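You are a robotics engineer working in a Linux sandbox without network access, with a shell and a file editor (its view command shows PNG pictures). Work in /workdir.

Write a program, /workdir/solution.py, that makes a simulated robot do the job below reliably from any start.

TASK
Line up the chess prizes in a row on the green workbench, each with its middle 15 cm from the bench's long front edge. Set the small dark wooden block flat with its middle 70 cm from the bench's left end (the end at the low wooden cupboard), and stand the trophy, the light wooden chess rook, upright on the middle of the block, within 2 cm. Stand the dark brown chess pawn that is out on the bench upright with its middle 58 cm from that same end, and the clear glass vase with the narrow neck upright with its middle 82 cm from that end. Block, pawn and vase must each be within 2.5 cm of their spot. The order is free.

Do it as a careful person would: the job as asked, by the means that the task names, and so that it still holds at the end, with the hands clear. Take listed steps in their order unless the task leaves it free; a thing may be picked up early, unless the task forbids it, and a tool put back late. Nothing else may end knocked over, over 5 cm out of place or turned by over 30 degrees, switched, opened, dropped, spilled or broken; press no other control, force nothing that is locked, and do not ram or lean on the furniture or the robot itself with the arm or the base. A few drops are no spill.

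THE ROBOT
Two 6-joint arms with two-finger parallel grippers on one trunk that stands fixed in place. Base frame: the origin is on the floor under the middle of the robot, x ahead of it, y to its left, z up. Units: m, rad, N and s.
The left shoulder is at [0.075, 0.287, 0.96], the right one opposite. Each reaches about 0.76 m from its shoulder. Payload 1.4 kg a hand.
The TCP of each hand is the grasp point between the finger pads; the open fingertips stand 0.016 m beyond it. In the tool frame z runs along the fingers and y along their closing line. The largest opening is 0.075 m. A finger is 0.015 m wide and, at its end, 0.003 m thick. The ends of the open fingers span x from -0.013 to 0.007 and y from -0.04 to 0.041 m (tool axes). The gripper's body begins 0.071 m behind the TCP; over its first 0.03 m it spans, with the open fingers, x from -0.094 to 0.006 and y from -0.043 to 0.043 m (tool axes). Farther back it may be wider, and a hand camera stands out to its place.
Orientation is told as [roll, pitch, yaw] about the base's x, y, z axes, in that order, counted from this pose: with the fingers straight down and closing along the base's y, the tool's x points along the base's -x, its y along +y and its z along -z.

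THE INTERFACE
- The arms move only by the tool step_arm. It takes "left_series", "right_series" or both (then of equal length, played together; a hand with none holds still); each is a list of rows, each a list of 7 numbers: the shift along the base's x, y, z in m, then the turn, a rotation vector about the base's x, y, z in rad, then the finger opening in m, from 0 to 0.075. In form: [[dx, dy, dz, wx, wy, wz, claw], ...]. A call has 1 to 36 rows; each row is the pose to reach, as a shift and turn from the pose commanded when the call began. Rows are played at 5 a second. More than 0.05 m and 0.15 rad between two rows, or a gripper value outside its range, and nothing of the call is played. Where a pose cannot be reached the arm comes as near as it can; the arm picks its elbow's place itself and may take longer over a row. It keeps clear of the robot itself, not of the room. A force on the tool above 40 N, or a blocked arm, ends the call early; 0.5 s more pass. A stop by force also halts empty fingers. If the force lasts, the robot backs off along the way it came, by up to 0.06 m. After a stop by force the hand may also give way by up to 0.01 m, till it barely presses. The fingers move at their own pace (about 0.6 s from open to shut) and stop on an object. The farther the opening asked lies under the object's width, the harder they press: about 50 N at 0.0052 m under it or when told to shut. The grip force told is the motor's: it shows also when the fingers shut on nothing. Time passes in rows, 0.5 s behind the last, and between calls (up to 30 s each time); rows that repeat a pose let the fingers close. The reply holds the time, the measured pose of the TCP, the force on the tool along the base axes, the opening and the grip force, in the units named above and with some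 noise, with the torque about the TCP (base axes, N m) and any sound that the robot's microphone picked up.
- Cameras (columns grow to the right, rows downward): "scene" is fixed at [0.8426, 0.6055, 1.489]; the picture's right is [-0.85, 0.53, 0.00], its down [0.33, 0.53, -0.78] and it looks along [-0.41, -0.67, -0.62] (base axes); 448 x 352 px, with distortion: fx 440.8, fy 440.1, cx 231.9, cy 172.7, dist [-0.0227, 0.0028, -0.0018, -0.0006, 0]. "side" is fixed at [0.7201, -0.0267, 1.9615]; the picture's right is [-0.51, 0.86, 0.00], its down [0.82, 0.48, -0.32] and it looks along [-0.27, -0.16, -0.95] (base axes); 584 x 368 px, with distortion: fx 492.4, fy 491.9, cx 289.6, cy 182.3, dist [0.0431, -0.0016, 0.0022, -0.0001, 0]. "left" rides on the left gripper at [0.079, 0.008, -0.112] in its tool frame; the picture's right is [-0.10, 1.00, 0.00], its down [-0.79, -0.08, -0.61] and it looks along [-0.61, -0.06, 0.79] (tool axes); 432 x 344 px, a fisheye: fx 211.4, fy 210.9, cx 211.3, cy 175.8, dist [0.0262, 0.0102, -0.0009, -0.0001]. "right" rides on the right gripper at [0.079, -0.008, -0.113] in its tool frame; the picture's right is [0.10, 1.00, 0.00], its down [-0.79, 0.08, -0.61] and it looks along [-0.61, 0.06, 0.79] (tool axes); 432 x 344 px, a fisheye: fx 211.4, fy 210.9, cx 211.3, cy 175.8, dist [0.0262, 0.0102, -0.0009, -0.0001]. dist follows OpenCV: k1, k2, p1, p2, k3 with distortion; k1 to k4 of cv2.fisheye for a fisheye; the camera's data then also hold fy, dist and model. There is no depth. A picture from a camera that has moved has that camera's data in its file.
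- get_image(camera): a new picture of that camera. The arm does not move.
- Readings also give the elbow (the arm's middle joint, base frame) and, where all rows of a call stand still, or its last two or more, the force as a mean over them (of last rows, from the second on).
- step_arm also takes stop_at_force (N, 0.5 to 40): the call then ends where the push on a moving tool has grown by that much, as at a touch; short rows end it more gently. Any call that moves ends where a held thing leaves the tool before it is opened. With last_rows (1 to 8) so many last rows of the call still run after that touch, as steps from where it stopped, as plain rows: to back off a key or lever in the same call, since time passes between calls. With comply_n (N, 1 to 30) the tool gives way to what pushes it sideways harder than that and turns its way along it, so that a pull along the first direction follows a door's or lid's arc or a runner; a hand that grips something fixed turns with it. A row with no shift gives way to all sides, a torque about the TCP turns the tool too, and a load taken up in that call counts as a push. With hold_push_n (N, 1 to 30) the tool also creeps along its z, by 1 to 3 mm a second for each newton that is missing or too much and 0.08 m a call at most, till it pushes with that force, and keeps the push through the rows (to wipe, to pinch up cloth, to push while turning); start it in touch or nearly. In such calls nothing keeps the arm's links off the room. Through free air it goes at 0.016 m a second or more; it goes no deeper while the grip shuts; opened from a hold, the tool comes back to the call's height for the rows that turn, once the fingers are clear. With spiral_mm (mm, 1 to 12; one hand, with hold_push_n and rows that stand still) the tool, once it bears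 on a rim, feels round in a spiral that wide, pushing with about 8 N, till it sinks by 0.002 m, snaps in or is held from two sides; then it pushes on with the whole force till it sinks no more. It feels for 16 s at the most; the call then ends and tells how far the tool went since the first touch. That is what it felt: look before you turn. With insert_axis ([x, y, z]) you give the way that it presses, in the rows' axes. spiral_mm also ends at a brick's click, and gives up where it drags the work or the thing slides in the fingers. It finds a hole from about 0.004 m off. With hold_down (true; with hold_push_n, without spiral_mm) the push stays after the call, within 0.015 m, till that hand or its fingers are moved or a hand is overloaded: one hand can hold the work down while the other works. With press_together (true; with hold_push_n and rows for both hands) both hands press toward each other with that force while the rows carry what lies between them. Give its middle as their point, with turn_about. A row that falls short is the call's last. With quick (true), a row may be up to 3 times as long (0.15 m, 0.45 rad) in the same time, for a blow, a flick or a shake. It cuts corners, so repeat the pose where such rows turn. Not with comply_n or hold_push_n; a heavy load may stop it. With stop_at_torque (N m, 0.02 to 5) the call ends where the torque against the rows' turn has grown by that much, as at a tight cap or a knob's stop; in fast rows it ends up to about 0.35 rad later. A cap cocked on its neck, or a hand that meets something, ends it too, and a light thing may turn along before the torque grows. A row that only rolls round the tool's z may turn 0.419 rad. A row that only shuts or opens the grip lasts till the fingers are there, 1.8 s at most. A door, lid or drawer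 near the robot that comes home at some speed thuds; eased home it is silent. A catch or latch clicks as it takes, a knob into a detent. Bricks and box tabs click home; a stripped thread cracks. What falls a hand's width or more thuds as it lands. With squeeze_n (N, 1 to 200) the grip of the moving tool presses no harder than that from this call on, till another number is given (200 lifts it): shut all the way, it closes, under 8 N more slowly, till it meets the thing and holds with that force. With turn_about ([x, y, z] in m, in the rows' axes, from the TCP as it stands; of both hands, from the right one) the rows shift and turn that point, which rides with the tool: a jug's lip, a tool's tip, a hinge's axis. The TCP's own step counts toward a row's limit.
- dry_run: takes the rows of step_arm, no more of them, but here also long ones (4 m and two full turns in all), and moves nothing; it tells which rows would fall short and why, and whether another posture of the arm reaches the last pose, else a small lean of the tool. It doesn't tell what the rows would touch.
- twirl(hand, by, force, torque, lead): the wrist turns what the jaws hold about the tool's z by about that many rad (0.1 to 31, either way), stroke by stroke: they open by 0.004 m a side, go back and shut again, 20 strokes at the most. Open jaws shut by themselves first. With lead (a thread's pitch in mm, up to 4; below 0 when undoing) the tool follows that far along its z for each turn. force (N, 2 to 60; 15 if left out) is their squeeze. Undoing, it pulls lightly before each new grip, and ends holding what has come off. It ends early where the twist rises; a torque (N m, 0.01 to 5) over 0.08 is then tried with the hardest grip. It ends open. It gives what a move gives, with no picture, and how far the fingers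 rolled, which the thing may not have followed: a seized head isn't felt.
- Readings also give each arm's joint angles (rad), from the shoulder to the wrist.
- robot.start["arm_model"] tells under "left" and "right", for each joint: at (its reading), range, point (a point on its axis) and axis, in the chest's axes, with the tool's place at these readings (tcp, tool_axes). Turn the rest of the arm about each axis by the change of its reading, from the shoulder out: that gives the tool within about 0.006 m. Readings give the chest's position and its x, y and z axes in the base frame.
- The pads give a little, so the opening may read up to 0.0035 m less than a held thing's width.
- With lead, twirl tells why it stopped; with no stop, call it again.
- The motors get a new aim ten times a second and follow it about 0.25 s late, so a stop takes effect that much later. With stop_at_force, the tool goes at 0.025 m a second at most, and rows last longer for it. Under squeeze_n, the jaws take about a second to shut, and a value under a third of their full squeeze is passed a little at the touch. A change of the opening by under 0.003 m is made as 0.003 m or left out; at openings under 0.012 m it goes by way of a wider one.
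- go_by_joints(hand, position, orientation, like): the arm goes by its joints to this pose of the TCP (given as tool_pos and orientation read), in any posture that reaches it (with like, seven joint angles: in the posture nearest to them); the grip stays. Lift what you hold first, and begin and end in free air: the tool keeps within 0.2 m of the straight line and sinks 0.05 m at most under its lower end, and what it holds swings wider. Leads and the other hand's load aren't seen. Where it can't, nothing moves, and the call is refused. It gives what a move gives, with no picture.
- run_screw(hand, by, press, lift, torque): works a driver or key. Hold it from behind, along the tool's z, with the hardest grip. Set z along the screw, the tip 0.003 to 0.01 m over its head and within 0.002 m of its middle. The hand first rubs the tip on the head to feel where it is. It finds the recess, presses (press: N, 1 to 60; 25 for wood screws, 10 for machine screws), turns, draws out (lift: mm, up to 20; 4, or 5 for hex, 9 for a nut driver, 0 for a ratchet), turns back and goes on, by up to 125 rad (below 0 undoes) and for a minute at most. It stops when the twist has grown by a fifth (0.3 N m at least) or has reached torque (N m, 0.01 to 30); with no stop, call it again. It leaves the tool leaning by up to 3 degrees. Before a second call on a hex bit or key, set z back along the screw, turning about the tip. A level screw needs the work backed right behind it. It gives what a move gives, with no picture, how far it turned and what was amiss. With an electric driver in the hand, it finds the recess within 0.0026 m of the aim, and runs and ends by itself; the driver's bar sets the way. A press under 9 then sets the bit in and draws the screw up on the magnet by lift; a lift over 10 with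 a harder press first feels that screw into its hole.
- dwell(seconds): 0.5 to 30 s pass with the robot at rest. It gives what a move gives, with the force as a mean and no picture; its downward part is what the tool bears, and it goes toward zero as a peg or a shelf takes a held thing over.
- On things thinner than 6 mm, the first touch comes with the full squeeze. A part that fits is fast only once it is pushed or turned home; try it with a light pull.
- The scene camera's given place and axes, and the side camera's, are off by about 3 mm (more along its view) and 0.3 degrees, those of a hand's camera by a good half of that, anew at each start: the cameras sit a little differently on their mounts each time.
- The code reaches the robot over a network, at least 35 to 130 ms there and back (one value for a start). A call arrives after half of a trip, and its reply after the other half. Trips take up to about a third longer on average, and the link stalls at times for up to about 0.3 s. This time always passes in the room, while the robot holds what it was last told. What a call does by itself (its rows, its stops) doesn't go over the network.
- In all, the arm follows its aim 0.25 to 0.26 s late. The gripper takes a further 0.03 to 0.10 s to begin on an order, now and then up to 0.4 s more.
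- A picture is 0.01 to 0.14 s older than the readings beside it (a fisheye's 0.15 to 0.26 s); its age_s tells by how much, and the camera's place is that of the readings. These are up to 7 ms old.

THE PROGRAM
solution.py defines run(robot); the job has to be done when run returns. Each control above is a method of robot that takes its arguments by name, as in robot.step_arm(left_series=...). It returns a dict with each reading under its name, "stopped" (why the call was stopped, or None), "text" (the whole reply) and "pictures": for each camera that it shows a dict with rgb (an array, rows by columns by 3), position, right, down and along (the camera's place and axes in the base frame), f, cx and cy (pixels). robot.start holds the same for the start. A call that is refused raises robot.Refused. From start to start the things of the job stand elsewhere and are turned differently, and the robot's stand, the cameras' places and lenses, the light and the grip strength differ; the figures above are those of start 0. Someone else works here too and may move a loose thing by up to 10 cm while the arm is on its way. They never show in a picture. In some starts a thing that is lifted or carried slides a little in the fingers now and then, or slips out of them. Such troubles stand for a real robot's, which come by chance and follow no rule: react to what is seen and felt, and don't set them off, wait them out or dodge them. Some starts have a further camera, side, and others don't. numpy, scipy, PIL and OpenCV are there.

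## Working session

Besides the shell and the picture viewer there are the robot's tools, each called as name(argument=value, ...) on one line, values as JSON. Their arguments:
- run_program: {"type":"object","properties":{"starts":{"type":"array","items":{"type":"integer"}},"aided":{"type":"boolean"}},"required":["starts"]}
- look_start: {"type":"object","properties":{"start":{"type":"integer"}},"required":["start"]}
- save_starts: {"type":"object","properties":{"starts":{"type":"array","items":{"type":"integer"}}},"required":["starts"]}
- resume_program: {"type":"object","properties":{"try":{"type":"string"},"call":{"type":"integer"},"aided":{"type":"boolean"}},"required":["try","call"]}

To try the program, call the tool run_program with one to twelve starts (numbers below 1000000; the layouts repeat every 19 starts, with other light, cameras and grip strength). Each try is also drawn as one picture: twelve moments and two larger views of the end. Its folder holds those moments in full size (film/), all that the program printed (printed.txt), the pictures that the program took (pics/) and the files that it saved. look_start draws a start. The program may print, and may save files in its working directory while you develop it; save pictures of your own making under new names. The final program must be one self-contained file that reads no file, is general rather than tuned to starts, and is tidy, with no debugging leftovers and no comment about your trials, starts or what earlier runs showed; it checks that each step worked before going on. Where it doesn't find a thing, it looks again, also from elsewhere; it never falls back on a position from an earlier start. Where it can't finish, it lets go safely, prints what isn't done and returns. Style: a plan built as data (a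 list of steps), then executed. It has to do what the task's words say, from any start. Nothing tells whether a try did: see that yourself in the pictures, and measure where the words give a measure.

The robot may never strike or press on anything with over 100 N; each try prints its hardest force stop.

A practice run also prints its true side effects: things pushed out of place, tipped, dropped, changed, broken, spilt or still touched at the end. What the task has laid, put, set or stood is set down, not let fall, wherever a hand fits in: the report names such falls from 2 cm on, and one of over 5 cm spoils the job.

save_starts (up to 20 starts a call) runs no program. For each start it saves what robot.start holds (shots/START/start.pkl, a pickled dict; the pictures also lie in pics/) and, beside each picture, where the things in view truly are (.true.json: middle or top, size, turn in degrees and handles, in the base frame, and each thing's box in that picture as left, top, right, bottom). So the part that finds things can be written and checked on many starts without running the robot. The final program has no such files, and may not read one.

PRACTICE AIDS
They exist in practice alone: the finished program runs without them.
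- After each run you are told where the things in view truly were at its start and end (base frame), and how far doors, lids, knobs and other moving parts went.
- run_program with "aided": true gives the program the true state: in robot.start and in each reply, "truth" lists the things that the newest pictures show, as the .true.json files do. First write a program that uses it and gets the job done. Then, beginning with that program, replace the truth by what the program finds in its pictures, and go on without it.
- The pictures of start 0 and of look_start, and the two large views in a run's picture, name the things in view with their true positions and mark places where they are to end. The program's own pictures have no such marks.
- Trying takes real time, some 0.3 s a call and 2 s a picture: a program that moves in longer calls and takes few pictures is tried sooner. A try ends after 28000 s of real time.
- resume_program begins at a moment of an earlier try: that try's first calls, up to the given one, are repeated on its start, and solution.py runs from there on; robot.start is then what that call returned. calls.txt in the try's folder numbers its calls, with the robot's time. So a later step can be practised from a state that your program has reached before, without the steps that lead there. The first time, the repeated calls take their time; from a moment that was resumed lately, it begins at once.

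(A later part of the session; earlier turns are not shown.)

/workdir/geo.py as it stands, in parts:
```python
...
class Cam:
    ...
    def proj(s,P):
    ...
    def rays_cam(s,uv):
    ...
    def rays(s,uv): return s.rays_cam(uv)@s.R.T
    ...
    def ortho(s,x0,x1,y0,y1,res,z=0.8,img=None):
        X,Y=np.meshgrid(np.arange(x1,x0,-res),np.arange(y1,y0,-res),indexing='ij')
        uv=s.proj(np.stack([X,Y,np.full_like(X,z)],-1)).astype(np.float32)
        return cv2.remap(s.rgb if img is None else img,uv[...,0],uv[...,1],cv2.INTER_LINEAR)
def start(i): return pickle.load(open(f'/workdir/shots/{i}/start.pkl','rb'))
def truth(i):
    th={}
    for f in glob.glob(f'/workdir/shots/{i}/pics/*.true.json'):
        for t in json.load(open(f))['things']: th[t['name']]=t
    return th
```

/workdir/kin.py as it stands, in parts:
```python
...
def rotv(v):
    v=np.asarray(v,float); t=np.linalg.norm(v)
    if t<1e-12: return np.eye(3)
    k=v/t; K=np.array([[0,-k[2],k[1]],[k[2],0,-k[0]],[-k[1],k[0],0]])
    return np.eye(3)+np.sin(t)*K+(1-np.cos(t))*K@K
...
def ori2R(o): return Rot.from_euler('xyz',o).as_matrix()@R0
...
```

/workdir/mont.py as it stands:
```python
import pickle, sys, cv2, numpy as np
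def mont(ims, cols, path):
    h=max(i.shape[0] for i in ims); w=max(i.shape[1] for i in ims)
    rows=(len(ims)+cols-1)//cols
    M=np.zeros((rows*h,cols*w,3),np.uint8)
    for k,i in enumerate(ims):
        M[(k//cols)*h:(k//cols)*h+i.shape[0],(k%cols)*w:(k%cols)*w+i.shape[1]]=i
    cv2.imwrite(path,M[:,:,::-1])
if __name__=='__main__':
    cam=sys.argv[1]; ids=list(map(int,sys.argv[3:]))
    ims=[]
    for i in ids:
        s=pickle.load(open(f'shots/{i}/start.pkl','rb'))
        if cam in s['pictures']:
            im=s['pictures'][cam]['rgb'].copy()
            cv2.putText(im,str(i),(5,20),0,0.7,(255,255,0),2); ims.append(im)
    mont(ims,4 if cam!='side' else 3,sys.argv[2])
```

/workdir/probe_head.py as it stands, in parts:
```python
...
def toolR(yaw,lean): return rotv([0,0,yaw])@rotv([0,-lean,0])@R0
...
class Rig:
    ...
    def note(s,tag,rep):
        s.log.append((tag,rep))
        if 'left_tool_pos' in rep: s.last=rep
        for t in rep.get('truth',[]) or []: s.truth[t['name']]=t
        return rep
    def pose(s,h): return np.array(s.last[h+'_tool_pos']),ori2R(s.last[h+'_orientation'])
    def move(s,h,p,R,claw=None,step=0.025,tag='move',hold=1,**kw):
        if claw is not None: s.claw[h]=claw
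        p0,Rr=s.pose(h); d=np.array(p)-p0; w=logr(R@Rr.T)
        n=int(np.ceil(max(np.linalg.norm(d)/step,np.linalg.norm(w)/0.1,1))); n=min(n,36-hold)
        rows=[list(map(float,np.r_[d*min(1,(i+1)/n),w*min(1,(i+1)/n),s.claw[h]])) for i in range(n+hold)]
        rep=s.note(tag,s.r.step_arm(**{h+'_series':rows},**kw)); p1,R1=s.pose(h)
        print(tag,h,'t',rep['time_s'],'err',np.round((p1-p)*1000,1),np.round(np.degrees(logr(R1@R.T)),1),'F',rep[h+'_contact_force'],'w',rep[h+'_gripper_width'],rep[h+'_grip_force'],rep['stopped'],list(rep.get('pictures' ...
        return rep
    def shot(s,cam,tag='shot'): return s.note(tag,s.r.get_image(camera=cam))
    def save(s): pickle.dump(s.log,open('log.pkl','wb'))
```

```bash
cd /workdir; ls runs/002_start0 runs/002_start0/pics | head -80; head -60 runs/002_start0/printed.txt; head -20 runs/002_start0/calls.txt | cut -c1-200; python3 -c "
import pickle
from mont import mont
import cv2
L=pickle.load(open('runs/002_start0/log.pkl','rb'))
ims=[]
for tag,r in L[1:]:
    for c,p in r.get('pictures',{}).items():
        if c in('left','right'):
            im=p['rgb'].copy(); cv2.putText(im,tag,(5,20),0,0.7,(255,255,0),2); ims.append(im)
mont([ims[i] for i in (0,1,2,3,6,7,9,10,11,12,13,5)],4,'v/p.png')
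"
```

```text
runs/002_start0:
calls.txt
film
film.png
log.pkl
pics
printed.txt
solution.py

runs/002_start0/pics:
000_left.json
000_left.png
000_right.json
000_right.png
000_scene.json
000_scene.png
000_side.json
000_side.png
003_left.json
003_left.png
004_scene.json
004_scene.png
005_side.json
005_side.png
008_left.json
008_left.png
012_left.json
012_left.png
013_scene.json
013_scene.png
014_side.json
014_side.png
017_left.json
017_left.png
021_left.json
021_left.png
024_left.json
024_left.png
028_right.json
028_right.png
029_scene.json
029_scene.png
030_side.json
030_side.png
033_right.json
033_right.png
037_right.json
037_right.png
040_right.json
040_right.png
044_right.json
044_right.png
045_scene.json
045_scene.png
046_side.json
046_side.png
049_right.json
049_right.png
053_right.json
053_right.png
056_right.json
056_right.png
<class 'list'>
l0 left t 3.2 err [-3.7 -1.5 -0.5] [0.1 0.5 0. ] F [-4.4, -0.2, -1.3] w 0.075 0.1 None []
l0 left t 4.2 err [ 0.  -0.6  0.1] [ 0.1 -0.1  0.1] F [-3.4, -0.7, -2.0] w 0.075 0.0 None []
time_s: 3.2
left_tool_pos: [0.3463, 0.3485, 0.9995]
left_orientation: [0.002, -0.166, 0.0]
left_contact_force: [-4.4, -0.2, -1.3]
left_moment: [0.05, 0.09, 0.03]
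left_gripper_width: 0.075
left_grip_force: 0.1
left_joint angles: [-0.159, 0.086, 0.0, 1.642, 1.25, 1.546, -0.155]
left_elbow: [0.1019, 0.307, 1.2229]
right_tool_pos: [0.3069, -0.2478, 1.0122]
right_orientation: [0.005, -0.003, -0.004]
right_contact_force: [0.3, -0.8, 0.7]
right_moment: [0.0, 0.03, -0.01]
right_gripper_width: 0.075
right_grip_force: 0.0
right_joint angles: [0.175, 0.091, 0.0, 1.6, 1.445, 1.567, 0.178]
right_elbow: [0.103, -0.2922, 1.2231]
left joints allow a turn about the tool's z of: [1.92, -2.269]
chest position: [0.0, -0.0001, 0.9601]
chest axes: [[1.0, 0.0, 0.0], [0.0, 1.0, 0.0], [0.0, 0.0, 1.0]]
['stopped', 'text', 'time_s', 'left_tool_pos', 'left_orientation', 'left_contact_force', 'left_moment', 'left_gripper_width', 'left_grip_force', 'left_joint angles', 'left_elbow', 'right_tool_pos', 'right_orientation', 'right_contact_force', 'right_moment', 'right_gripper_width', 'right_grip_force', 'right_joint angles', 'right_elbow', "left joints allow a turn about the tool's z of", 'chest position', 'chest axes', 'truth', 'pictures']
taken
['stopped', 'text', 'taken', 'truth', 'pictures']
lend left t 6.5 err [-11.3 -55.8   1.2] [ 0.9 -3.6 -8.2] F [-10.4, -5.6, -5.0] w 0.075 0.1 None []
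lend left t 7.3 err [-11.  -52.8   0. ] [ 0.9 -3.6 -7.9] F [-5.2, -3.6, -2.3] w 0.075 0.0 None []
pawn1 left t 10.8 err [1.4 1.  4. ] [-0.1 -0.3  0.2] F [0.3, 0.3, 1.8] w 0.075 0.1 None []
pawn1 left t 11.8 err [-0.1  1.  -0.5] [-0.2 -0.2  0.1] F [0.2, 0.1, 1.8] w 0.075 0.0 None []
pawn2 left t 13.5 err [2.  1.3 0.1] [-0.1  0.3  0.1] F [0.6, -0.1, 1.4] w 0.075 0.0 None []
pawn2 left t 14.5 err [-1.5  0.6 -2.9] [ 0.   0.5 -0. ] F [1.1, 0.2, 1.0] w 0.075 0.0 None []
pawn1 left t 16.1 err [-2.3  0.6 -9. ] [0.4 0.8 0.2] F [-0.2, 1.0, -2.8] w 0.075 0.0 None []
pawn1 left t 17.1 err [-0.6  0.1 -0.2] [0.2 0.1 0.2] F [-0.5, -0.4, -1.4] w 0.075 0.1 None []
l1 left t 19.7 err [ 1.2 -2.9  2.4] [ 0.2 -0.4  0. ] F [0.5, -0.2, -1.7] w 0.075 0.0 None []
l1 left t 20.8 err [0.7 0.7 2.3] [ 0.1 -0.4  0.2] F [3.7, -1.4, 0.8] w 0.075 0.0 None []
rook1 right t 23.3 err [-3.2 -2.6 -0.8] [-0.1  0.3 -0.3] F [-3.1, -2.3, -1.6] w 0.075 0.1 None []
rook1 right t 24.3 err [0.5 0.2 0.4] [ 0.2 -0.  -0.2] F [-3.0, -2.9, -1.6] w 0.075 0.0 None []
rook2 right t 26.2 err [2.6 2.7 5.8] [ 0.3 -0.5  0. ] F [0.2, -0.7, 1.9] w 0.075 0.0 None []
rook2 right t 27.2 err [ 0.1 -0.1 -1.2] [-0.1 -0.2  0.2] F [-0.9, 0.0, 1.9] w 0.075 0.0 None []
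rook1 right t 28.9 err [ -0.7  -1.2 -11.6] [-1.   1.1  0.4] F [2.0, 2.0, -2.1] w 0.075 0.0 None []
rook1 right t 29.9 err [0.6 0.2 1. ] [ 0.1 -0.1 -0.1] F [0.2, -0.9, -2.4] w 0.075 0.2 None []
vase0 right t 32.8 err [2.5 0.4 3.7] [-0.1 -0.6  0.1] F [1.8, 0.4, 0.4] w 0.075 0.0 None []
vase0 right t 33.8 err [0.8 0.8 1.9] [-0.1 -0.3  0.1] F [2.1, 1.0, 0.5] w 0.075 0.1 None []
vase1 right t 35.3 err [-2.2  0.3  6.2] [ 0.3 -0.5  0.1] F [1.1, 0.7, 2.3] w 0.075 0.0 None []
vase1 right t 36.3 err [-1.1  0.6 -2.2] [0.2 0.2 0. ] F [-1.0, 0.2, 0.1] w 0.075 0.1 None []
vase2 right t 38.0 err [-2.9  0.4 -3.1] [0.  0.6 0. ] F [-5.2, 1.2, -1.6] w 0.075 0.1 None []
vase2 right t 39.0 err [ 0.4  0.2 -1.2] [-0.  -0.   0.1] F [-2.9, 0.3, -0.8] w 0.075 0.0 None []
blk1 right t 41.1 err [ 4.7 -3.2 -0.7] [-0.  -0.  -0.2] F [3.1, -0.6, 0.9] w 0.075 0.0 None []
blk1 right t 42.1 err [1.9 0.4 1.7] [-0.1 -0.5  0.1] F [3.9, -1.2, 0.3] w 0.075 0.0 None []
r1 right t 44.0 err [-4.6  0.9 -1.8] [-0.5  0.3 -0.3] F [-2.3, 0.3, -1.5] w 0.075 0.0 None []
r1 right t 45.0 err [-2.1  0.3  0.6] [ 0.1 -0.1  0. ] F [-2.5, 1.3, -2.4] w 0.075 0.0 None []
1 3.2 s step_arm
2 4.2 s step_arm
3 4.3 s get_image
4 4.4 s get_image
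5 4.5 s get_image
6 6.5 s step_arm
7 7.3 s step_arm
8 7.4 s get_image
9 10.8 s step_arm
10 11.8 s step_arm
11 11.9 s get_image
12 12.0 s get_image
13 12.1 s get_image
14 13.5 s step_arm
15 14.5 s step_arm
16 14.6 s get_image
17 16.1 s step_arm
18 17.1 s step_arm
19 17.1 s get_image
20 19.7 s step_arm
```

View /workdir/v/p.png

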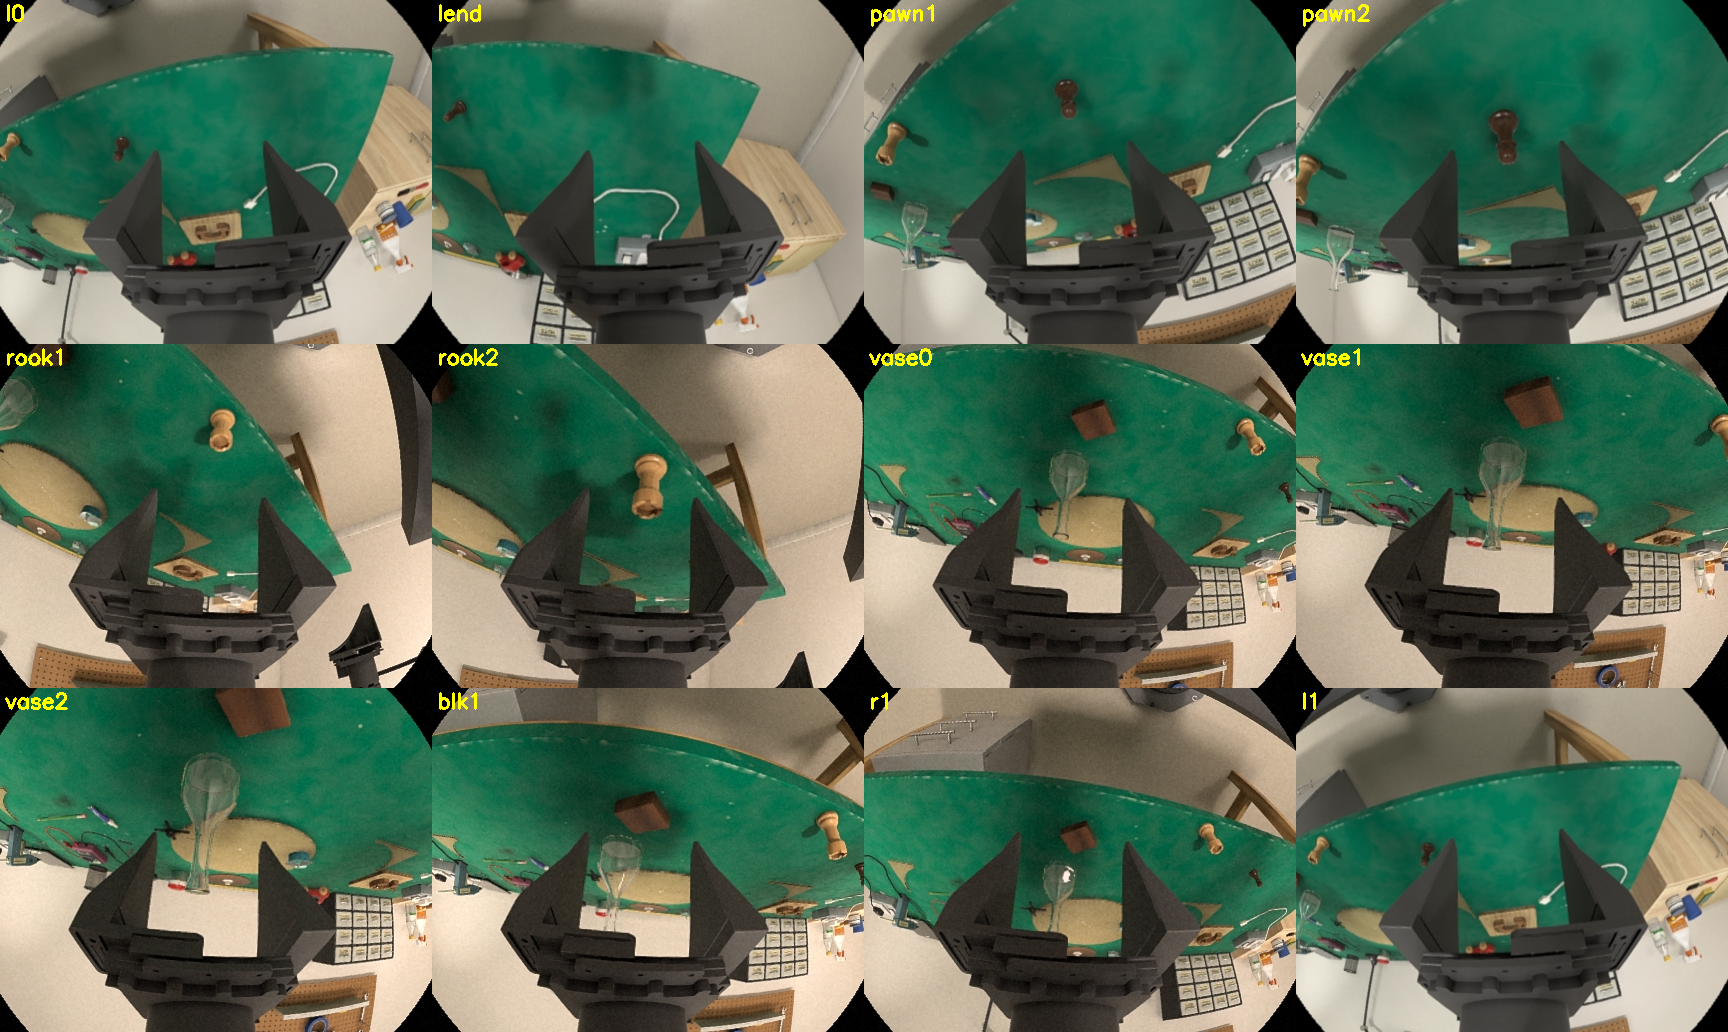

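```bash
cd /workdir; python3 -c "
import cv2, numpy as np
from mont import mont
d='runs/002_start0/pics/'
def crop(f,x,y,w,h,k): return cv2.resize(cv2.imread(d+f)[y:y+h,x:x+w,::-1],None,fx=k,fy=k,interpolation=cv2.INTER_CUBIC)
ims=[crop('017_left.png',170,95,80,80,5),crop('033_right.png',178,100,80,80,5),crop('049_right.png',140,55,160,160,2.5),crop('053_right.png',170,85,80,80,5),
crop('013_scene.png',200,0,248,248,1.6),crop('029_scene.png',130,0,200,200,2),crop('045_scene.png',80,0,200,200,2),crop('046_side.png',170,40,200,200,2)]
mont(ims,4,'v/p.png')
"
```

```text
(no output)
```

View /workdir/v/p.png

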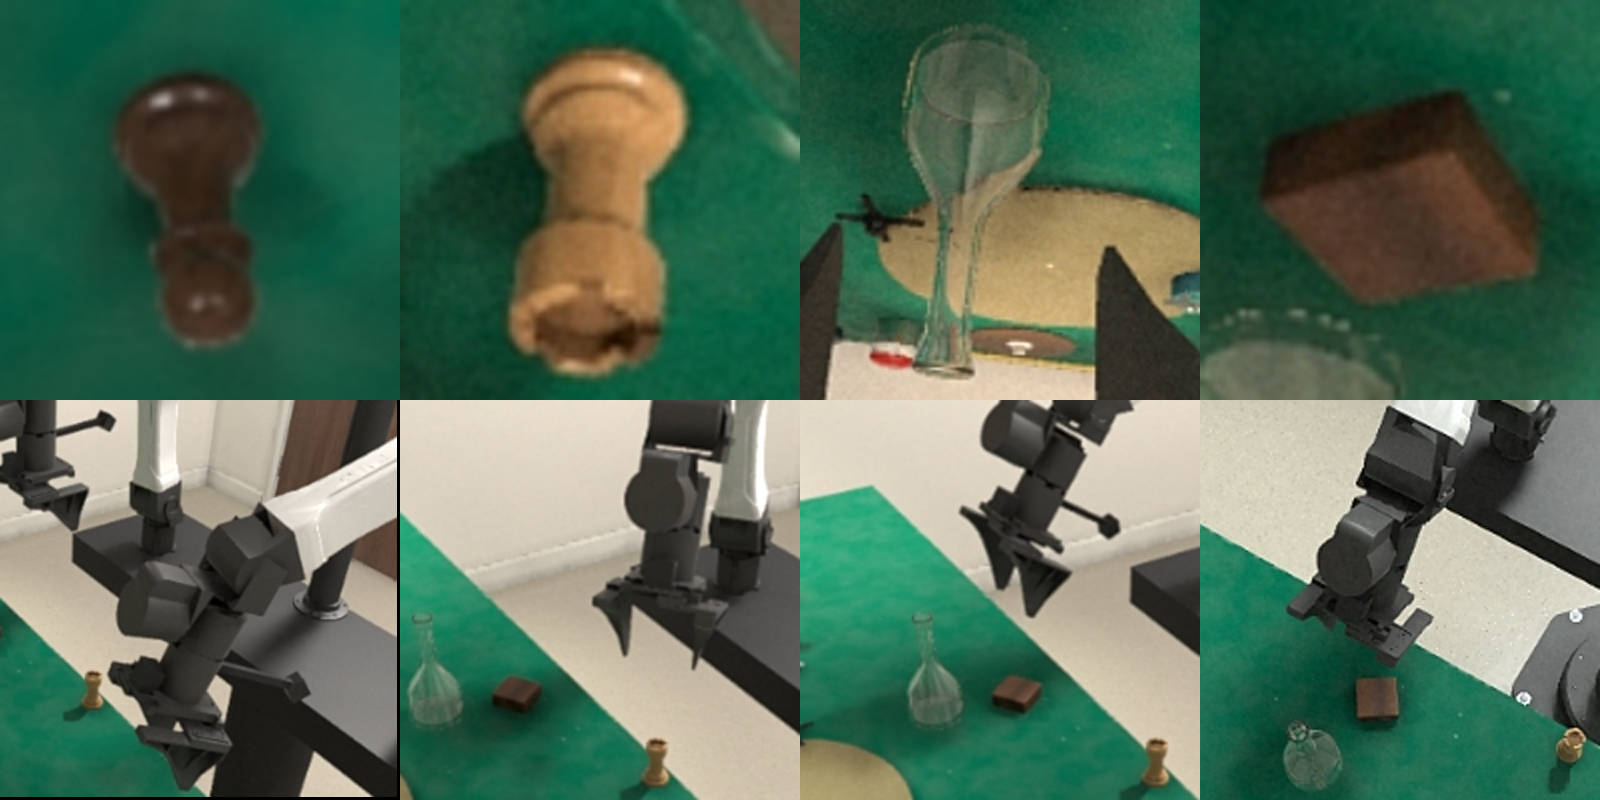

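```bash
cd /workdir; cat > mkmap.py <<'E'
# development only: a reference map of the bench top in bench coordinates (u from front edge, v from left end)
from geo import *
RES=0.002; U0,U1,V0,V1=-0.06,0.70,-1.86,0.06
def bench(i):
    t=truth(i)['workbench front strip']['top']; return t[0]-0.12,t[1]+0.9
if __name__=='__main__':
    ims=[];ws=[]
    for i in range(19):
        s=start(i); ex,ly=bench(i)
        for c in ('side','scene'):
            cam=Cam(s['pictures'][c]); o=cam.ortho(ex+U0,ex+U1+1e-9,ly+V0,ly+V1+1e-9,RES).astype(np.float32)[:380,:960]
            ok=cam.ortho(ex+U0,ex+U1+1e-9,ly+V0,ly+V1+1e-9,RES,img=np.ones(cam.rgb.shape[:2],np.float32))[:380,:960]>0.999
            ims.append(o);ws.append(ok)
    ims=np.array(ims);ws=np.array(ws)
    for k in range(len(ims)):
        o=ims[k]; g=(o[...,1]>1.5*o[...,0])&ws[k]; ims[k]*=100/np.median(o[...,1][g])
    def med():
        A=np.where(ws[...,None],ims,np.nan); return np.nan_to_num(np.nanmedian(A,0))
    M=med()
    def feat(o): return cv2.GaussianBlur(((o[...,1]-o[...,0])/(o[...,1]+o[...,0]+10)).astype(np.float32),(0,0),1.0)
    for it in range(2):
        Ws=[]
        for k in range(len(ims)):
            W=np.eye(2,3,dtype=np.float32)
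            m=cv2.erode(ws[k].astype(np.uint8),np.ones((9,9),np.uint8)); m[:170]=0; m[360:]=0
            try: _,W=cv2.findTransformECC(feat(M),feat(ims[k]),W,cv2.MOTION_AFFINE,(3,40,1e-5),m,1)
            except Exception as e: print('fail',k)
            Ws.append(W)
        Ws=np.array(Ws); print(np.round(np.std(Ws@[480,270,1],0)*2,1),np.round((np.mean(Ws@[480,270,1],0)-[480,270])*2,1))
        for k in range(len(ims)):
            ims[k]=cv2.warpAffine(ims[k],Ws[k],(960,380),flags=cv2.INTER_LINEAR|cv2.WARP_INVERSE_MAP)
            ws[k]=cv2.warpAffine(ws[k].astype(np.float32),Ws[k],(960,380),flags=cv2.INTER_LINEAR|cv2.WARP_INVERSE_MAP)>0.999
        M=med()
    np.save('map.npy',M)
    g=M[...,1]; hp=(g-cv2.GaussianBlur(g,(0,0),12))/(cv2.GaussianBlur(g,(0,0),12)+5)
    cv2.imwrite('v/o.png',np.r_[np.clip(M,0,255)[...,::-1],np.repeat(np.clip(128+hp*1500,0,255)[...,None],3,2)].astype(np.uint8))
E
python3 mkmap.py 2>&1 | grep -v Warn
```

```text
  A=np.where(ws[...,None],ims,np.nan); return np.nan_to_num(np.nanmedian(A,0))
[4.6 3.1] [0.  0.5]
[0.3 0. ] [-0.   0.1]
```

View /workdir/v/o.png

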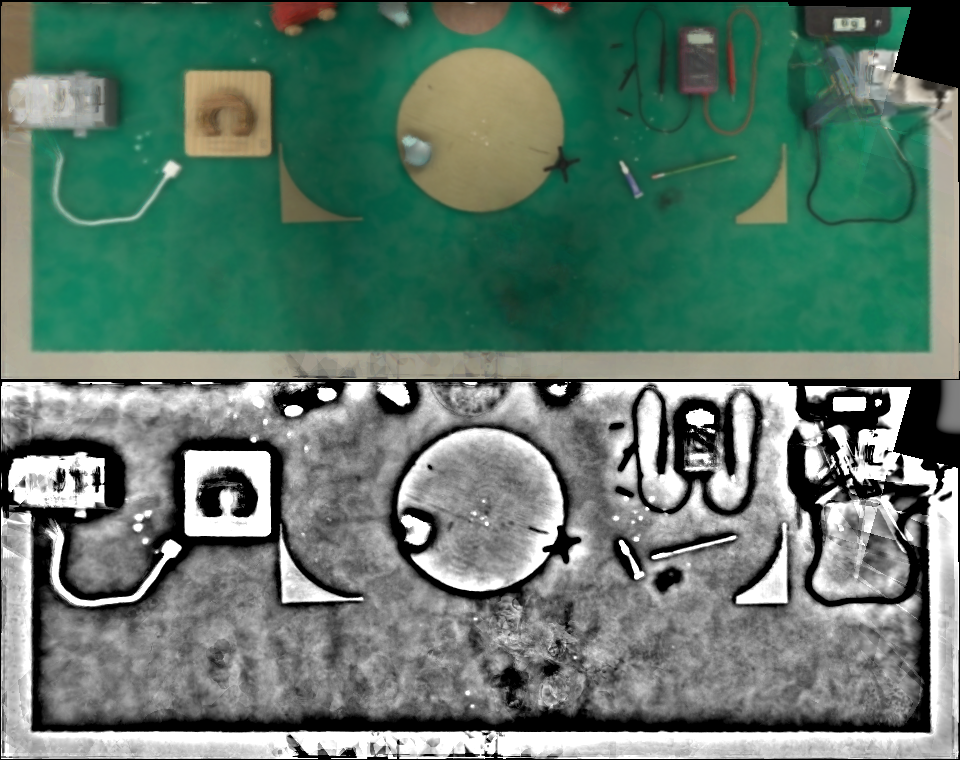

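```bash
cd /workdir; cat > truepose.py <<'E'
# development only: true pose of a hand camera by photometric alignment with the reference map
from geo import *
from kin import *
from mkmap import RES,U0,U1,V0,V1,bench
from scipy.optimize import least_squares
from scipy.ndimage import map_coordinates
M=np.load('/workdir/map.npy')
def gmask(h):
    f=f'/workdir/gmask_{h}.npy'
    if os.path.exists(f): return np.load(f)
    A=np.array([start(i)['pictures'][h]['rgb'] for i in range(19)]).astype(float)
    d=((A.max(-1)<95)&(A.max(-1)-A.min(-1)<22)).mean(0)>0.8; d[:125]&=A.max((0,3))[:125]<40
    d=cv2.morphologyEx(d.astype(np.uint8),cv2.MORPH_CLOSE,np.ones((7,7),np.uint8)); d=cv2.dilate(d,np.ones((9,9),np.uint8))>0
    np.save(f,d); return d
def nblur(a,m,s): return cv2.GaussianBlur((a*m).astype(np.float32),(0,0),s)/(cv2.GaussianBlur(m.astype(np.float32),(0,0),s)+1e-4)
def feats(o,valid,s):
    o=o.astype(np.float32); ch=(o[...,1]-o[...,0])/(o[...,1]+o[...,0]+10)
    chs=cv2.GaussianBlur(ch,(0,0),1); ref=np.median(chs[valid&(chs>0.3)])
    g=cv2.erode(((chs>0.65*ref)&valid).astype(np.uint8),np.ones((7,7),np.uint8))>0
    L=np.log(o[...,1]+5); tex=nblur(L,g,s)-nblur(L,g,4*s+2)
    return tex,g,nblur(np.clip(chs/ref*2-0.5,0,1),valid,s)
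vM=np.zeros(M.shape[:2],bool); vM[5:344,34:926]=True
FM={s:feats(M,vM,s) for s in (6,3,1.5)}
def corr(cam,x,piv):
    import copy; c=copy.copy(cam); Q=rotv(x[3:]); c.R=Q@cam.R; c.pos=piv+Q@(cam.pos-piv)+x[:3]; return c
def align(pic,h,ex,ly,piv,x0=None,things=(),dbg=None):
    cam=Cam(pic); x=np.zeros(6) if x0 is None else x0.copy()
    I,J=np.mgrid[:380,:960]; P=np.stack([ex+U1-I*RES,ly+V1-J*RES,np.full(I.shape,0.8)],-1)
    ok=(~gmask(h)).astype(np.float32)
    for t in things:
        if 'box' in t and t['name'] in('bud vase','chess rook','chess pawn','walnut plinth'):
            l,u,r,b=t['box']; ok[max(u-3,0):max(b+3,0),max(l-3,0):max(r+3,0)]=0
    for s in (6,6,6,3,3,1.5,1.5):
        c=corr(cam,x,piv); uv=c.proj(P).astype(np.float32)
        o=cv2.remap(cam.rgb,uv[...,0],uv[...,1],cv2.INTER_LINEAR); d=P-c.pos; dist=np.linalg.norm(d,axis=-1)
        valid=(cv2.remap(ok,uv[...,0],uv[...,1],cv2.INTER_LINEAR)>0.99)&(dist**2/-d[...,2]<3.0)&vM&(d@c.R[:,2]>0.35*dist)
        tex,g,ch=feats(o,valid,s); tM,gM,cM=FM[s]
        a=g&gM&(I%2==0)&(J%2==0)&(dist**2/-d[...,2]<1.2)
        flat=(I>120)&(I<260)&(J>275)&(J<800)&(I%2==0)&(J%2==0)
        b=valid&flat&(np.hypot(*np.gradient(cv2.GaussianBlur(cM,(0,0),2)))>0.01/s)
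        ra=c.rays_cam(uv[a]);rb=c.rays_cam(uv[b]); wb=np.minimum(1,0.8/(dist**2/-d[...,2]))[b]
        def look(r,cc,F,z):
            dd=r@cc.R.T; Q=cc.pos+dd*((z-cc.pos[2])/dd[:,2])[:,None]
            return map_coordinates(F,[(ex+U1-Q[:,0])/RES,(ly+V1-Q[:,1])/RES],order=1,mode='nearest')
        def res(x):
            cc=corr(cam,x,piv)
            return np.r_[(look(ra,cc,tM,0.8)*1.3-tex[a])/0.015,(look(rb,cc,cM,0.8)-ch[b])/0.1*wb,x[:3]/0.003,x[3:]/0.03]
        r=least_squares(res,x,loss='cauchy',x_scale=[.001]*3+[.005]*3,diff_step=None,max_nfev=12,jac=lambda x:np.array([(res(x+e)-res(x-e))/2/e.sum() for e in np.eye(6)*[3e-4,3e-4,3e-4,1e-3,1e-3,1e-3]]).T); x=r.x
    ncc=np.corrcoef(look(ra,corr(cam,x,piv),tM,0.8),tex[a])[0,1]
    if dbg: cv2.imwrite(dbg,(0.5*o*valid[...,None]+0.5*np.clip(M,0,255))[...,::-1])
    return x,ncc
if __name__=='__main__':
    import sys
    np.set_printoptions(precision=1,suppress=True,linewidth=200)
    run=sys.argv[1]; i=int(run.split('start')[1].strip('/'))%19
    L=pickle.load(open(run+'/log.pkl','rb')); ex,ly=bench(i); out=[]; prev={}
    for n,(tag,r) in enumerate(L):
        if 'left_tool_pos' in r: last=r
        for h in ('left','right'):
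            if h in r.get('pictures',{}):
                piv=np.array(last[h+'_tool_pos']); 
                c=[align(r['pictures'][h],h,ex,ly,piv,x0,r.get('truth',()) if tag!='start' else ()) for x0 in ([None,prev[h]] if h in prev else [None])]
                x,ncc=max(c,key=lambda a:a[1]); prev[h]=x
                Rt=ori2R(last[h+'_orientation'])
                print(tag,h,'dp',x[:3]*1000,'rot',np.degrees(x[3:]),'tool',np.degrees(Rt.T@x[3:]),'ncc %.2f'%ncc,flush=True)
                out.append((n,tag,h,x,ncc,last))
    pickle.dump(out,open(run+'/tp.pkl','wb'))
E
time python3 truepose.py runs/002_start0
```

```text
start left dp [ 16.1 -33.8 -52.6] rot [ 1.3 -8.6  0.3] tool [-1.4 -8.6 -0.3] ncc 0.19
start right dp [3.4 0.3 5.6] rot [-1.3  1.   3.2] tool [ 1.3  1.  -3.2] ncc 0.39
l0 left dp [  66.8  -80.6 -126.3] rot [-6.4 -3.3 -5. ] tool [ 7.2 -3.3  3.8] ncc 0.12
lend left dp [-0.1  5.8  2.1] rot [ 3.2  0.  -3.9] tool [-2.7 -1.   4.1] ncc 0.50
pawn1 left dp [ 69.9  10.9 -35.8] rot [ -4.5  -0.4 -11.2] tool [ 7.8 -1.6  9. ] ncc 0.09
pawn2 left dp [ 49.1  -5.8 -24.8] rot [-2.1 -2.9 -6. ] tool [ 3.1 -3.4  5.3] ncc 0.14
pawn1 left dp [ 70.2  20.  -20.7] rot [ -6.4   4.3 -12.5] tool [11.2  2.3  9.3] ncc 0.08
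l1 left dp [-40.7 -17.3 -46.4] rot [ 2.2 -6.6 -0.1] tool [-2.1 -6.6  0.4] ncc 0.11
rook1 right dp [ 3.6 -3.9  2.6] rot [-2.  -0.4  2.7] tool [ 0.8  1.  -3.2] ncc 0.23
rook2 right dp [-17.4  36.5  53.7] rot [-5.9  6.3 -3.3] tool [1.5 8.7 2.9] ncc 0.14
rook1 right dp [ 2.5 -6.3  1.6] rot [-1.7 -0.6  3.2] tool [ 0.5  0.6 -3.6] ncc 0.24
vase0 right dp [1.2 1.7 2.2] rot [-2.5  1.3  2.5] tool [ 1.1  1.3 -3.3] ncc 0.36
vase1 right dp [-1.7  0.4  2.5] rot [-2.6  1.4  2.2] tool [ 0.9  1.4 -3.3] ncc 0.27
vase2 right dp [-1.1  3.8  1.6] rot [-2.9  2.   2.1] tool [ 1.2  2.  -3.4] ncc 0.47
blk1 right dp [-1.2  0.1  0.8] rot [-2.6  0.9  2.3] tool [ 1.1  0.9 -3.3] ncc 0.15
r1 right dp [1.9 2.4 4.1] rot [-1.7  1.   3. ] tool [ 1.2  1.  -3.2] ncc 0.29
real	1m24.562s
user	2m24.331s
sys	0m1.046s
```

```bash
cd /workdir; cat > tp2.py <<'E'
from truepose import *
import sys
np.set_printoptions(precision=1,suppress=True,linewidth=200)
run='runs/002_start0'; L=pickle.load(open(run+'/log.pkl','rb')); ex,ly=bench(0); out=[]
seed={'left':np.radians([-2.7,-1,4.1]),'right':np.radians([1.1,1.1,-3.3])}
for n,(tag,r) in enumerate(L):
    if 'left_tool_pos' in r: last=r
    for h in ('left','right'):
        if h in r.get('pictures',{}):
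            piv=np.array(last[h+'_tool_pos']); Rt=ori2R(last[h+'_orientation'])
            x,ncc=align(r['pictures'][h],h,ex,ly,piv,np.r_[0,0,0,Rt@seed[h]],r.get('truth',()) if tag!='start' else ())
            print(tag,h,'dp',x[:3]*1000,'dptool',Rt.T@x[:3]*1000,'tool',np.degrees(Rt.T@x[3:]),'ncc %.2f'%ncc,np.array(last[h+'_joint angles']),flush=True)
            out.append((n,tag,h,x,ncc,last))
pickle.dump(out,open(run+'/tp.pkl','wb'))
E
OMP_NUM_THREADS=1 python3 tp2.py; python3 -c "
import pickle
L=pickle.load(open('runs/002_start0/log.pkl','rb'))
print(L[3][1]['truth'][:3]); print(L[2][1]['truth'][:2])"
```

```text
start left dp [ 15.3 -33.7 -51.2] dptool [-14.9 -33.7  51.3] tool [-1.4 -8.5 -0.2] ncc 0.19 [0.7 0.2 0.  1.4 1.5 1.6 0.7]
start right dp [3.4 0.4 5.6] dptool [-3.4  0.4 -5.6] tool [ 1.3  1.  -3.2] ncc 0.39 [0.2 0.1 0.  1.6 1.4 1.6 0.2]
l0 left dp [6.1 1.3 5.5] dptool [-7.   1.3 -4.4] tool [-3.1 -0.5  3.7] ncc 0.32 [-0.2  0.1  0.   1.6  1.2  1.5 -0.2]
lend left dp [-0.1  5.8  2.2] dptool [-2.1  5.4 -2.2] tool [-2.7 -1.   4.1] ncc 0.50 [-0.5  0.6  0.   1.   1.5  1.5 -0.2]
pawn1 left dp [1.2 3.9 4.4] dptool [-1.5  4.1 -4.2] tool [-2.2 -2.   3.6] ncc 0.22 [ 0.3  0.3  0.   1.7  0.8  1.6 -0. ]
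pawn2 left dp [ 44.1  -6.  -19. ] dptool [-35.    7.4  32.6] tool [ 3.6 -2.2  5.1] ncc 0.13 [ 0.3  0.4  0.   1.8  0.6  1.6 -0. ]
pawn1 left dp [1.4 4.2 3.8] dptool [-1.4  4.4 -3.5] tool [-2.3 -1.9  3.6] ncc 0.20 [ 0.3  0.3  0.   1.7  0.8  1.6 -0. ]
l1 left dp [-39.6 -14.9 -44.9] dptool [ 47.1 -14.8  37. ] tool [-2.1 -6.6  0.7] ncc 0.11 [-0.2 -0.1  0.   1.8  1.2  1.5 -0.2]
rook1 right dp [ 3.8 -4.1  2.7] dptool [-1.2 -5.6 -2.4] tool [ 0.8  1.  -3.2] ncc 0.22 [ 0.7  0.2  0.   1.6  1.   1.6 -0. ]
rook2 right dp [-17.4  36.7  53.9] dptool [-28.4  39.  -47.1] tool [1.5 8.7 2.9] ncc 0.13 [ 0.7  0.3  0.   1.9  0.6  1.6 -0. ]
rook1 right dp [ 4.6 -5.1  5.1] dptool [-2.  -6.9 -4.7] tool [ 0.3  1.4 -3.3] ncc 0.24 [ 0.7  0.2  0.   1.6  1.   1.6 -0. ]
vase0 right dp [1.2 1.6 2.2] dptool [-2.   1.6 -1.5] tool [ 1.1  1.3 -3.3] ncc 0.36 [ 0.  -0.1  0.   1.8  0.9  1.6  0. ]
vase1 right dp [-1.7  0.4  2.5] dptool [-0.   0.4 -3. ] tool [ 0.9  1.4 -3.3] ncc 0.27 [ 0.  -0.   0.   2.1  0.5  1.6  0. ]
vase2 right dp [-1.   3.8  1.6] dptool [-0.1  3.8 -1.9] tool [ 1.2  2.  -3.4] ncc 0.47 [ 0.   0.2  0.   1.8  0.5  1.6 -0. ]
blk1 right dp [-1.1  0.5  0.8] dptool [ 0.5  0.5 -1.2] tool [ 1.2  0.9 -3.3] ncc 0.15 [ 0.1 -0.1  0.   2.3  0.4  1.6  0.1]
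r1 right dp [3.  2.5 4.9] dptool [-3.8  2.5 -4.3] tool [ 1.2  1.2 -3.2] ncc 0.26 [-0.  -0.1  0.   1.8  1.2  1.6 -0. ]
[{'name': 'walnut plinth', 'centre': [0.441, -0.279, 0.81], 'size': [0.05, 0.05, 0.02], 'yaw': 34.0, 'tilt': 0, 'foot_top_z': [0.8, 0.82]}, {'name': 'workbench front strip', 'top': [0.475, -0.2, 0.8], 'size': [1.1, 0.23], 'yaw': -90.0}, {'name': 'chess rook', 'centre': [0.375, -0.046, 0.828], 'size': [0.031, 0.031, 0.056], 'yaw': 9.0, 'tilt': 0, 'foot_top_z': [0.8, 0.856]}]
[{'name': 'walnut plinth', 'centre': [0.441, -0.279, 0.81], 'size': [0.05, 0.05, 0.02], 'yaw': 34.0, 'tilt': 0, 'foot_top_z': [0.8, 0.82]}, {'name': 'workbench front strip', 'top': [0.475, -0.2, 0.8], 'size': [1.1, 0.23], 'yaw': -90.0}]
```

```bash
cd /workdir; cat > ovl.py <<'E'
from geo import *; from kin import *; from mont import mont
np.set_printoptions(precision=3,suppress=True,linewidth=200)
L=pickle.load(open('runs/002_start0/log.pkl','rb'))
seed={'left':np.radians([-2.5,-1.5,3.7]),'right':np.radians([1.1,1.1,-3.3])}
s=L[0][1]; cam=Cam(s['pictures']['left']); p=np.array(s['left_tool_pos']); R=ori2R(s['left_orientation'])
for uv in [(85,238),(350,235),(158,150),(266,142),(130,185),(305,190),(125,270),(162,262),(275,240),(128,305),(310,300),(165,320),(272,315)]:
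    o=R.T@(cam.pos-p); d=R.T@cam.rays(np.array(uv,float))
    print(uv,'x=.006',o+d*(0.006-o[0])/d[0],'x=-.02',o+d*(-0.02-o[0])/d[0],'x=-.043',o+d*(-0.043-o[0])/d[0])
def box(x0,x1,y0,y1,z0,z1):
    V=np.array([[x,y,z] for x in(x0,x1) for y in(y0,y1) for z in(z0,z1)]); return V
def finger(sg): 
    return np.array([[.007,.0375,.016],[-.013,.0375,.016],[.007,.041,.016],[-.013,.041,.016],[-.01,.0375,-.06],[-.08,.0375,-.06],[-.01,.08,-.06],[-.08,.08,-.06]])*[1,sg,1]
parts=[finger(1),finger(-1),box(-.094,.006,-.043,.043,-.101,-.071),box(.069,.095,-.02,.02,-.13,-.105),box(-.075,-.011,-.032,.032,-.2,-.1)]
ims=[]
for tag,r in L:
    if 'left_tool_pos' in r: last=r
    for c in('scene','side'):
        if c in r.get('pictures',{}) and tag!='start':
            h='left' if tag in('l0','pawn1') else 'right'
            cam=Cam(r['pictures'][c]); p=np.array(last[h+'_tool_pos'])+[0,0,.003]; R=ori2R(last[h+'_orientation'])@rotv(seed[h])
            k=3; im=cv2.resize(cam.rgb,None,fx=k,fy=k,interpolation=cv2.INTER_CUBIC); im=(255*(im/255.)**0.6).astype(np.uint8)
            for V in parts:
                uv=((cam.proj(p+V@R.T)+.5)*k-.5).astype(np.int32); cv2.polylines(im,[cv2.convexHull(uv)],True,(255,0,0),1)
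            u=((cam.proj(p+R@[-.02,0,-.08])+.5)*k).astype(int); im=cv2.copyMakeBorder(im,300,300,300,300,0)
            ims.append(im[u[1]+300-200:u[1]+300+200,u[0]+100:u[0]+500])
mont(ims,4,'v/p.png')
E
python3 ovl.py
```

```text
(85, 238) x=.006 [ 0.006 -0.063 -0.06 ] x=-.02 [-0.02  -0.088 -0.042] x=-.043 [-0.043 -0.11  -0.025]
(350, 235) x=.006 [ 0.006  0.06  -0.067] x=-.02 [-0.02   0.079 -0.051] x=-.043 [-0.043  0.095 -0.037]
(158, 150) x=.006 [ 0.006 -0.039  0.018] x=-.02 [-0.02  -0.056  0.065] x=-.043 [-0.043 -0.071  0.106]
(266, 142) x=.006 [0.006 0.038 0.016] x=-.02 [-0.02   0.049  0.062] x=-.043 [-0.043  0.059  0.103]
(130, 185) x=.006 [ 0.006 -0.049 -0.021] x=-.02 [-0.02  -0.069  0.012] x=-.043 [-0.043 -0.087  0.041]
(305, 190) x=.006 [ 0.006  0.048 -0.036] x=-.02 [-0.02   0.063 -0.008] x=-.043 [-0.043  0.076  0.016]
(125, 270) x=.006 [ 0.006 -0.035 -0.076] x=-.02 [-0.02  -0.05  -0.063] x=-.043 [-0.043 -0.064 -0.051]
(162, 262) x=.006 [ 0.006 -0.02  -0.071] x=-.02 [-0.02  -0.03  -0.057] x=-.043 [-0.043 -0.038 -0.044]
(275, 240) x=.006 [ 0.006  0.026 -0.064] x=-.02 [-0.02   0.033 -0.047] x=-.043 [-0.043  0.039 -0.031]
(128, 305) x=.006 [ 0.006 -0.03  -0.091] x=-.02 [-0.02  -0.044 -0.083] x=-.043 [-0.043 -0.056 -0.076]
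(310, 300) x=.006 [ 0.006  0.034 -0.091] x=-.02 [-0.02   0.043 -0.084] x=-.043 [-0.043  0.051 -0.077]
(165, 320) x=.006 [ 0.006 -0.016 -0.095] x=-.02 [-0.02  -0.024 -0.089] x=-.043 [-0.043 -0.031 -0.083]
(272, 315) x=.006 [ 0.006  0.02  -0.094] x=-.02 [-0.02   0.024 -0.088] x=-.043 [-0.043  0.028 -0.082]
```

View /workdir/v/p.png

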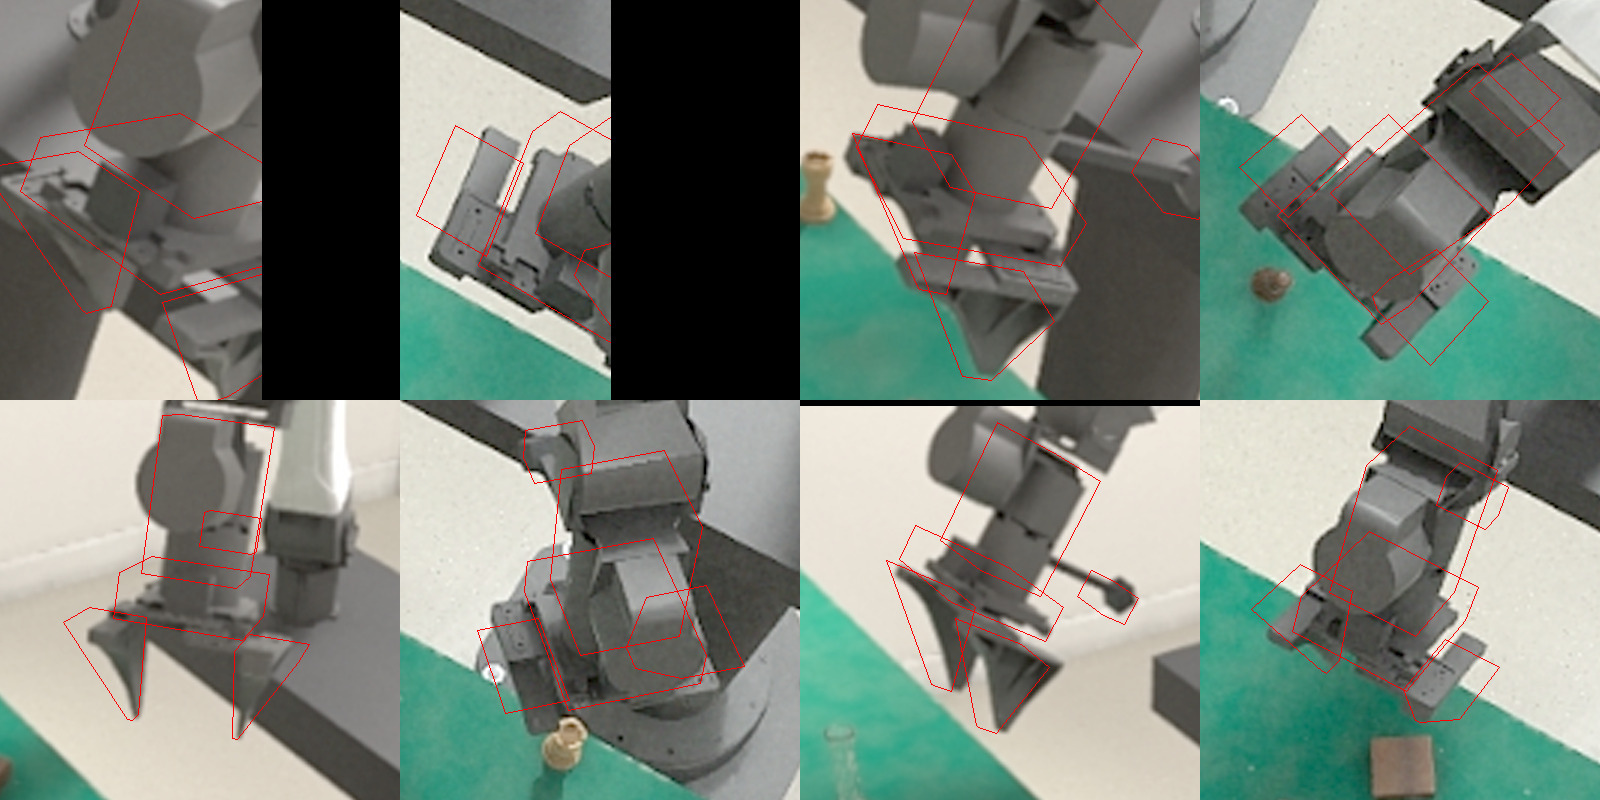

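```bash
cd /workdir; cat probe_head.py > solution.py; cat >> solution.py <<'E'
def run(robot):
    g=Rig(robot)
    try:
        h='right'; R=toolR(0.3,np.radians(25)); p=np.array([0.47,-0.13,0.87])
        g.move(h,p+[-.05,0,.1],R); g.move(h,p,R); g.move(h,p,R)
        def rel(d,n=1,hold=1,**kw):
            p0,_=g.pose(h); rows=[[*(np.array(d)*min(1,(i+1)/n)/1000),0,0,0,0.04] for i in range(n+hold)]
            r=g.note('rel',robot.step_arm(right_series=[[float(v) for v in x] for x in rows],**kw)); p1,_=g.pose(h)
            return np.round((p1-p0)*1000,1),r
        for ax in range(3):
            out=[];F=[]
            for sg in [1]*7+[-1]*8:
                d=np.zeros(3); d[ax]=3*sg; m,r=rel(d); out.append(float(m[ax])); F.append(r[h+'_contact_force'][ax])
            print(ax,out); print('  F',F)
        m,r=rel([0,0,20],2); print('up20',m,r[h+'_contact_force'])
        for i in range(3): m,r=rel([0,0,0],1,4); print('wait',m,r[h+'_contact_force'])
        g.move(h,p+[0,0,-.03],R,claw=0.04); g.move(h,p+[0,0,-.03],R)
        for i in range(16):
            m,r=rel([0,0,-3]); print('down',m,r[h+'_tool_pos'][2],r[h+'_contact_force'],r['stopped'])
        g.shot('right'); g.shot('scene')
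        m,r=rel([0,0,60],6); print(m)
        m,r=rel([0,0,-60],12,stop_at_force=6); print(m,r['text'])
        m,r=rel([0,0,0],1,2); print(m,r[h+'_contact_force'])
        m,r=rel([0,0,40],4); print(m,r[h+'_contact_force'])
    finally: g.save()
E
```

```text
(no output)
```

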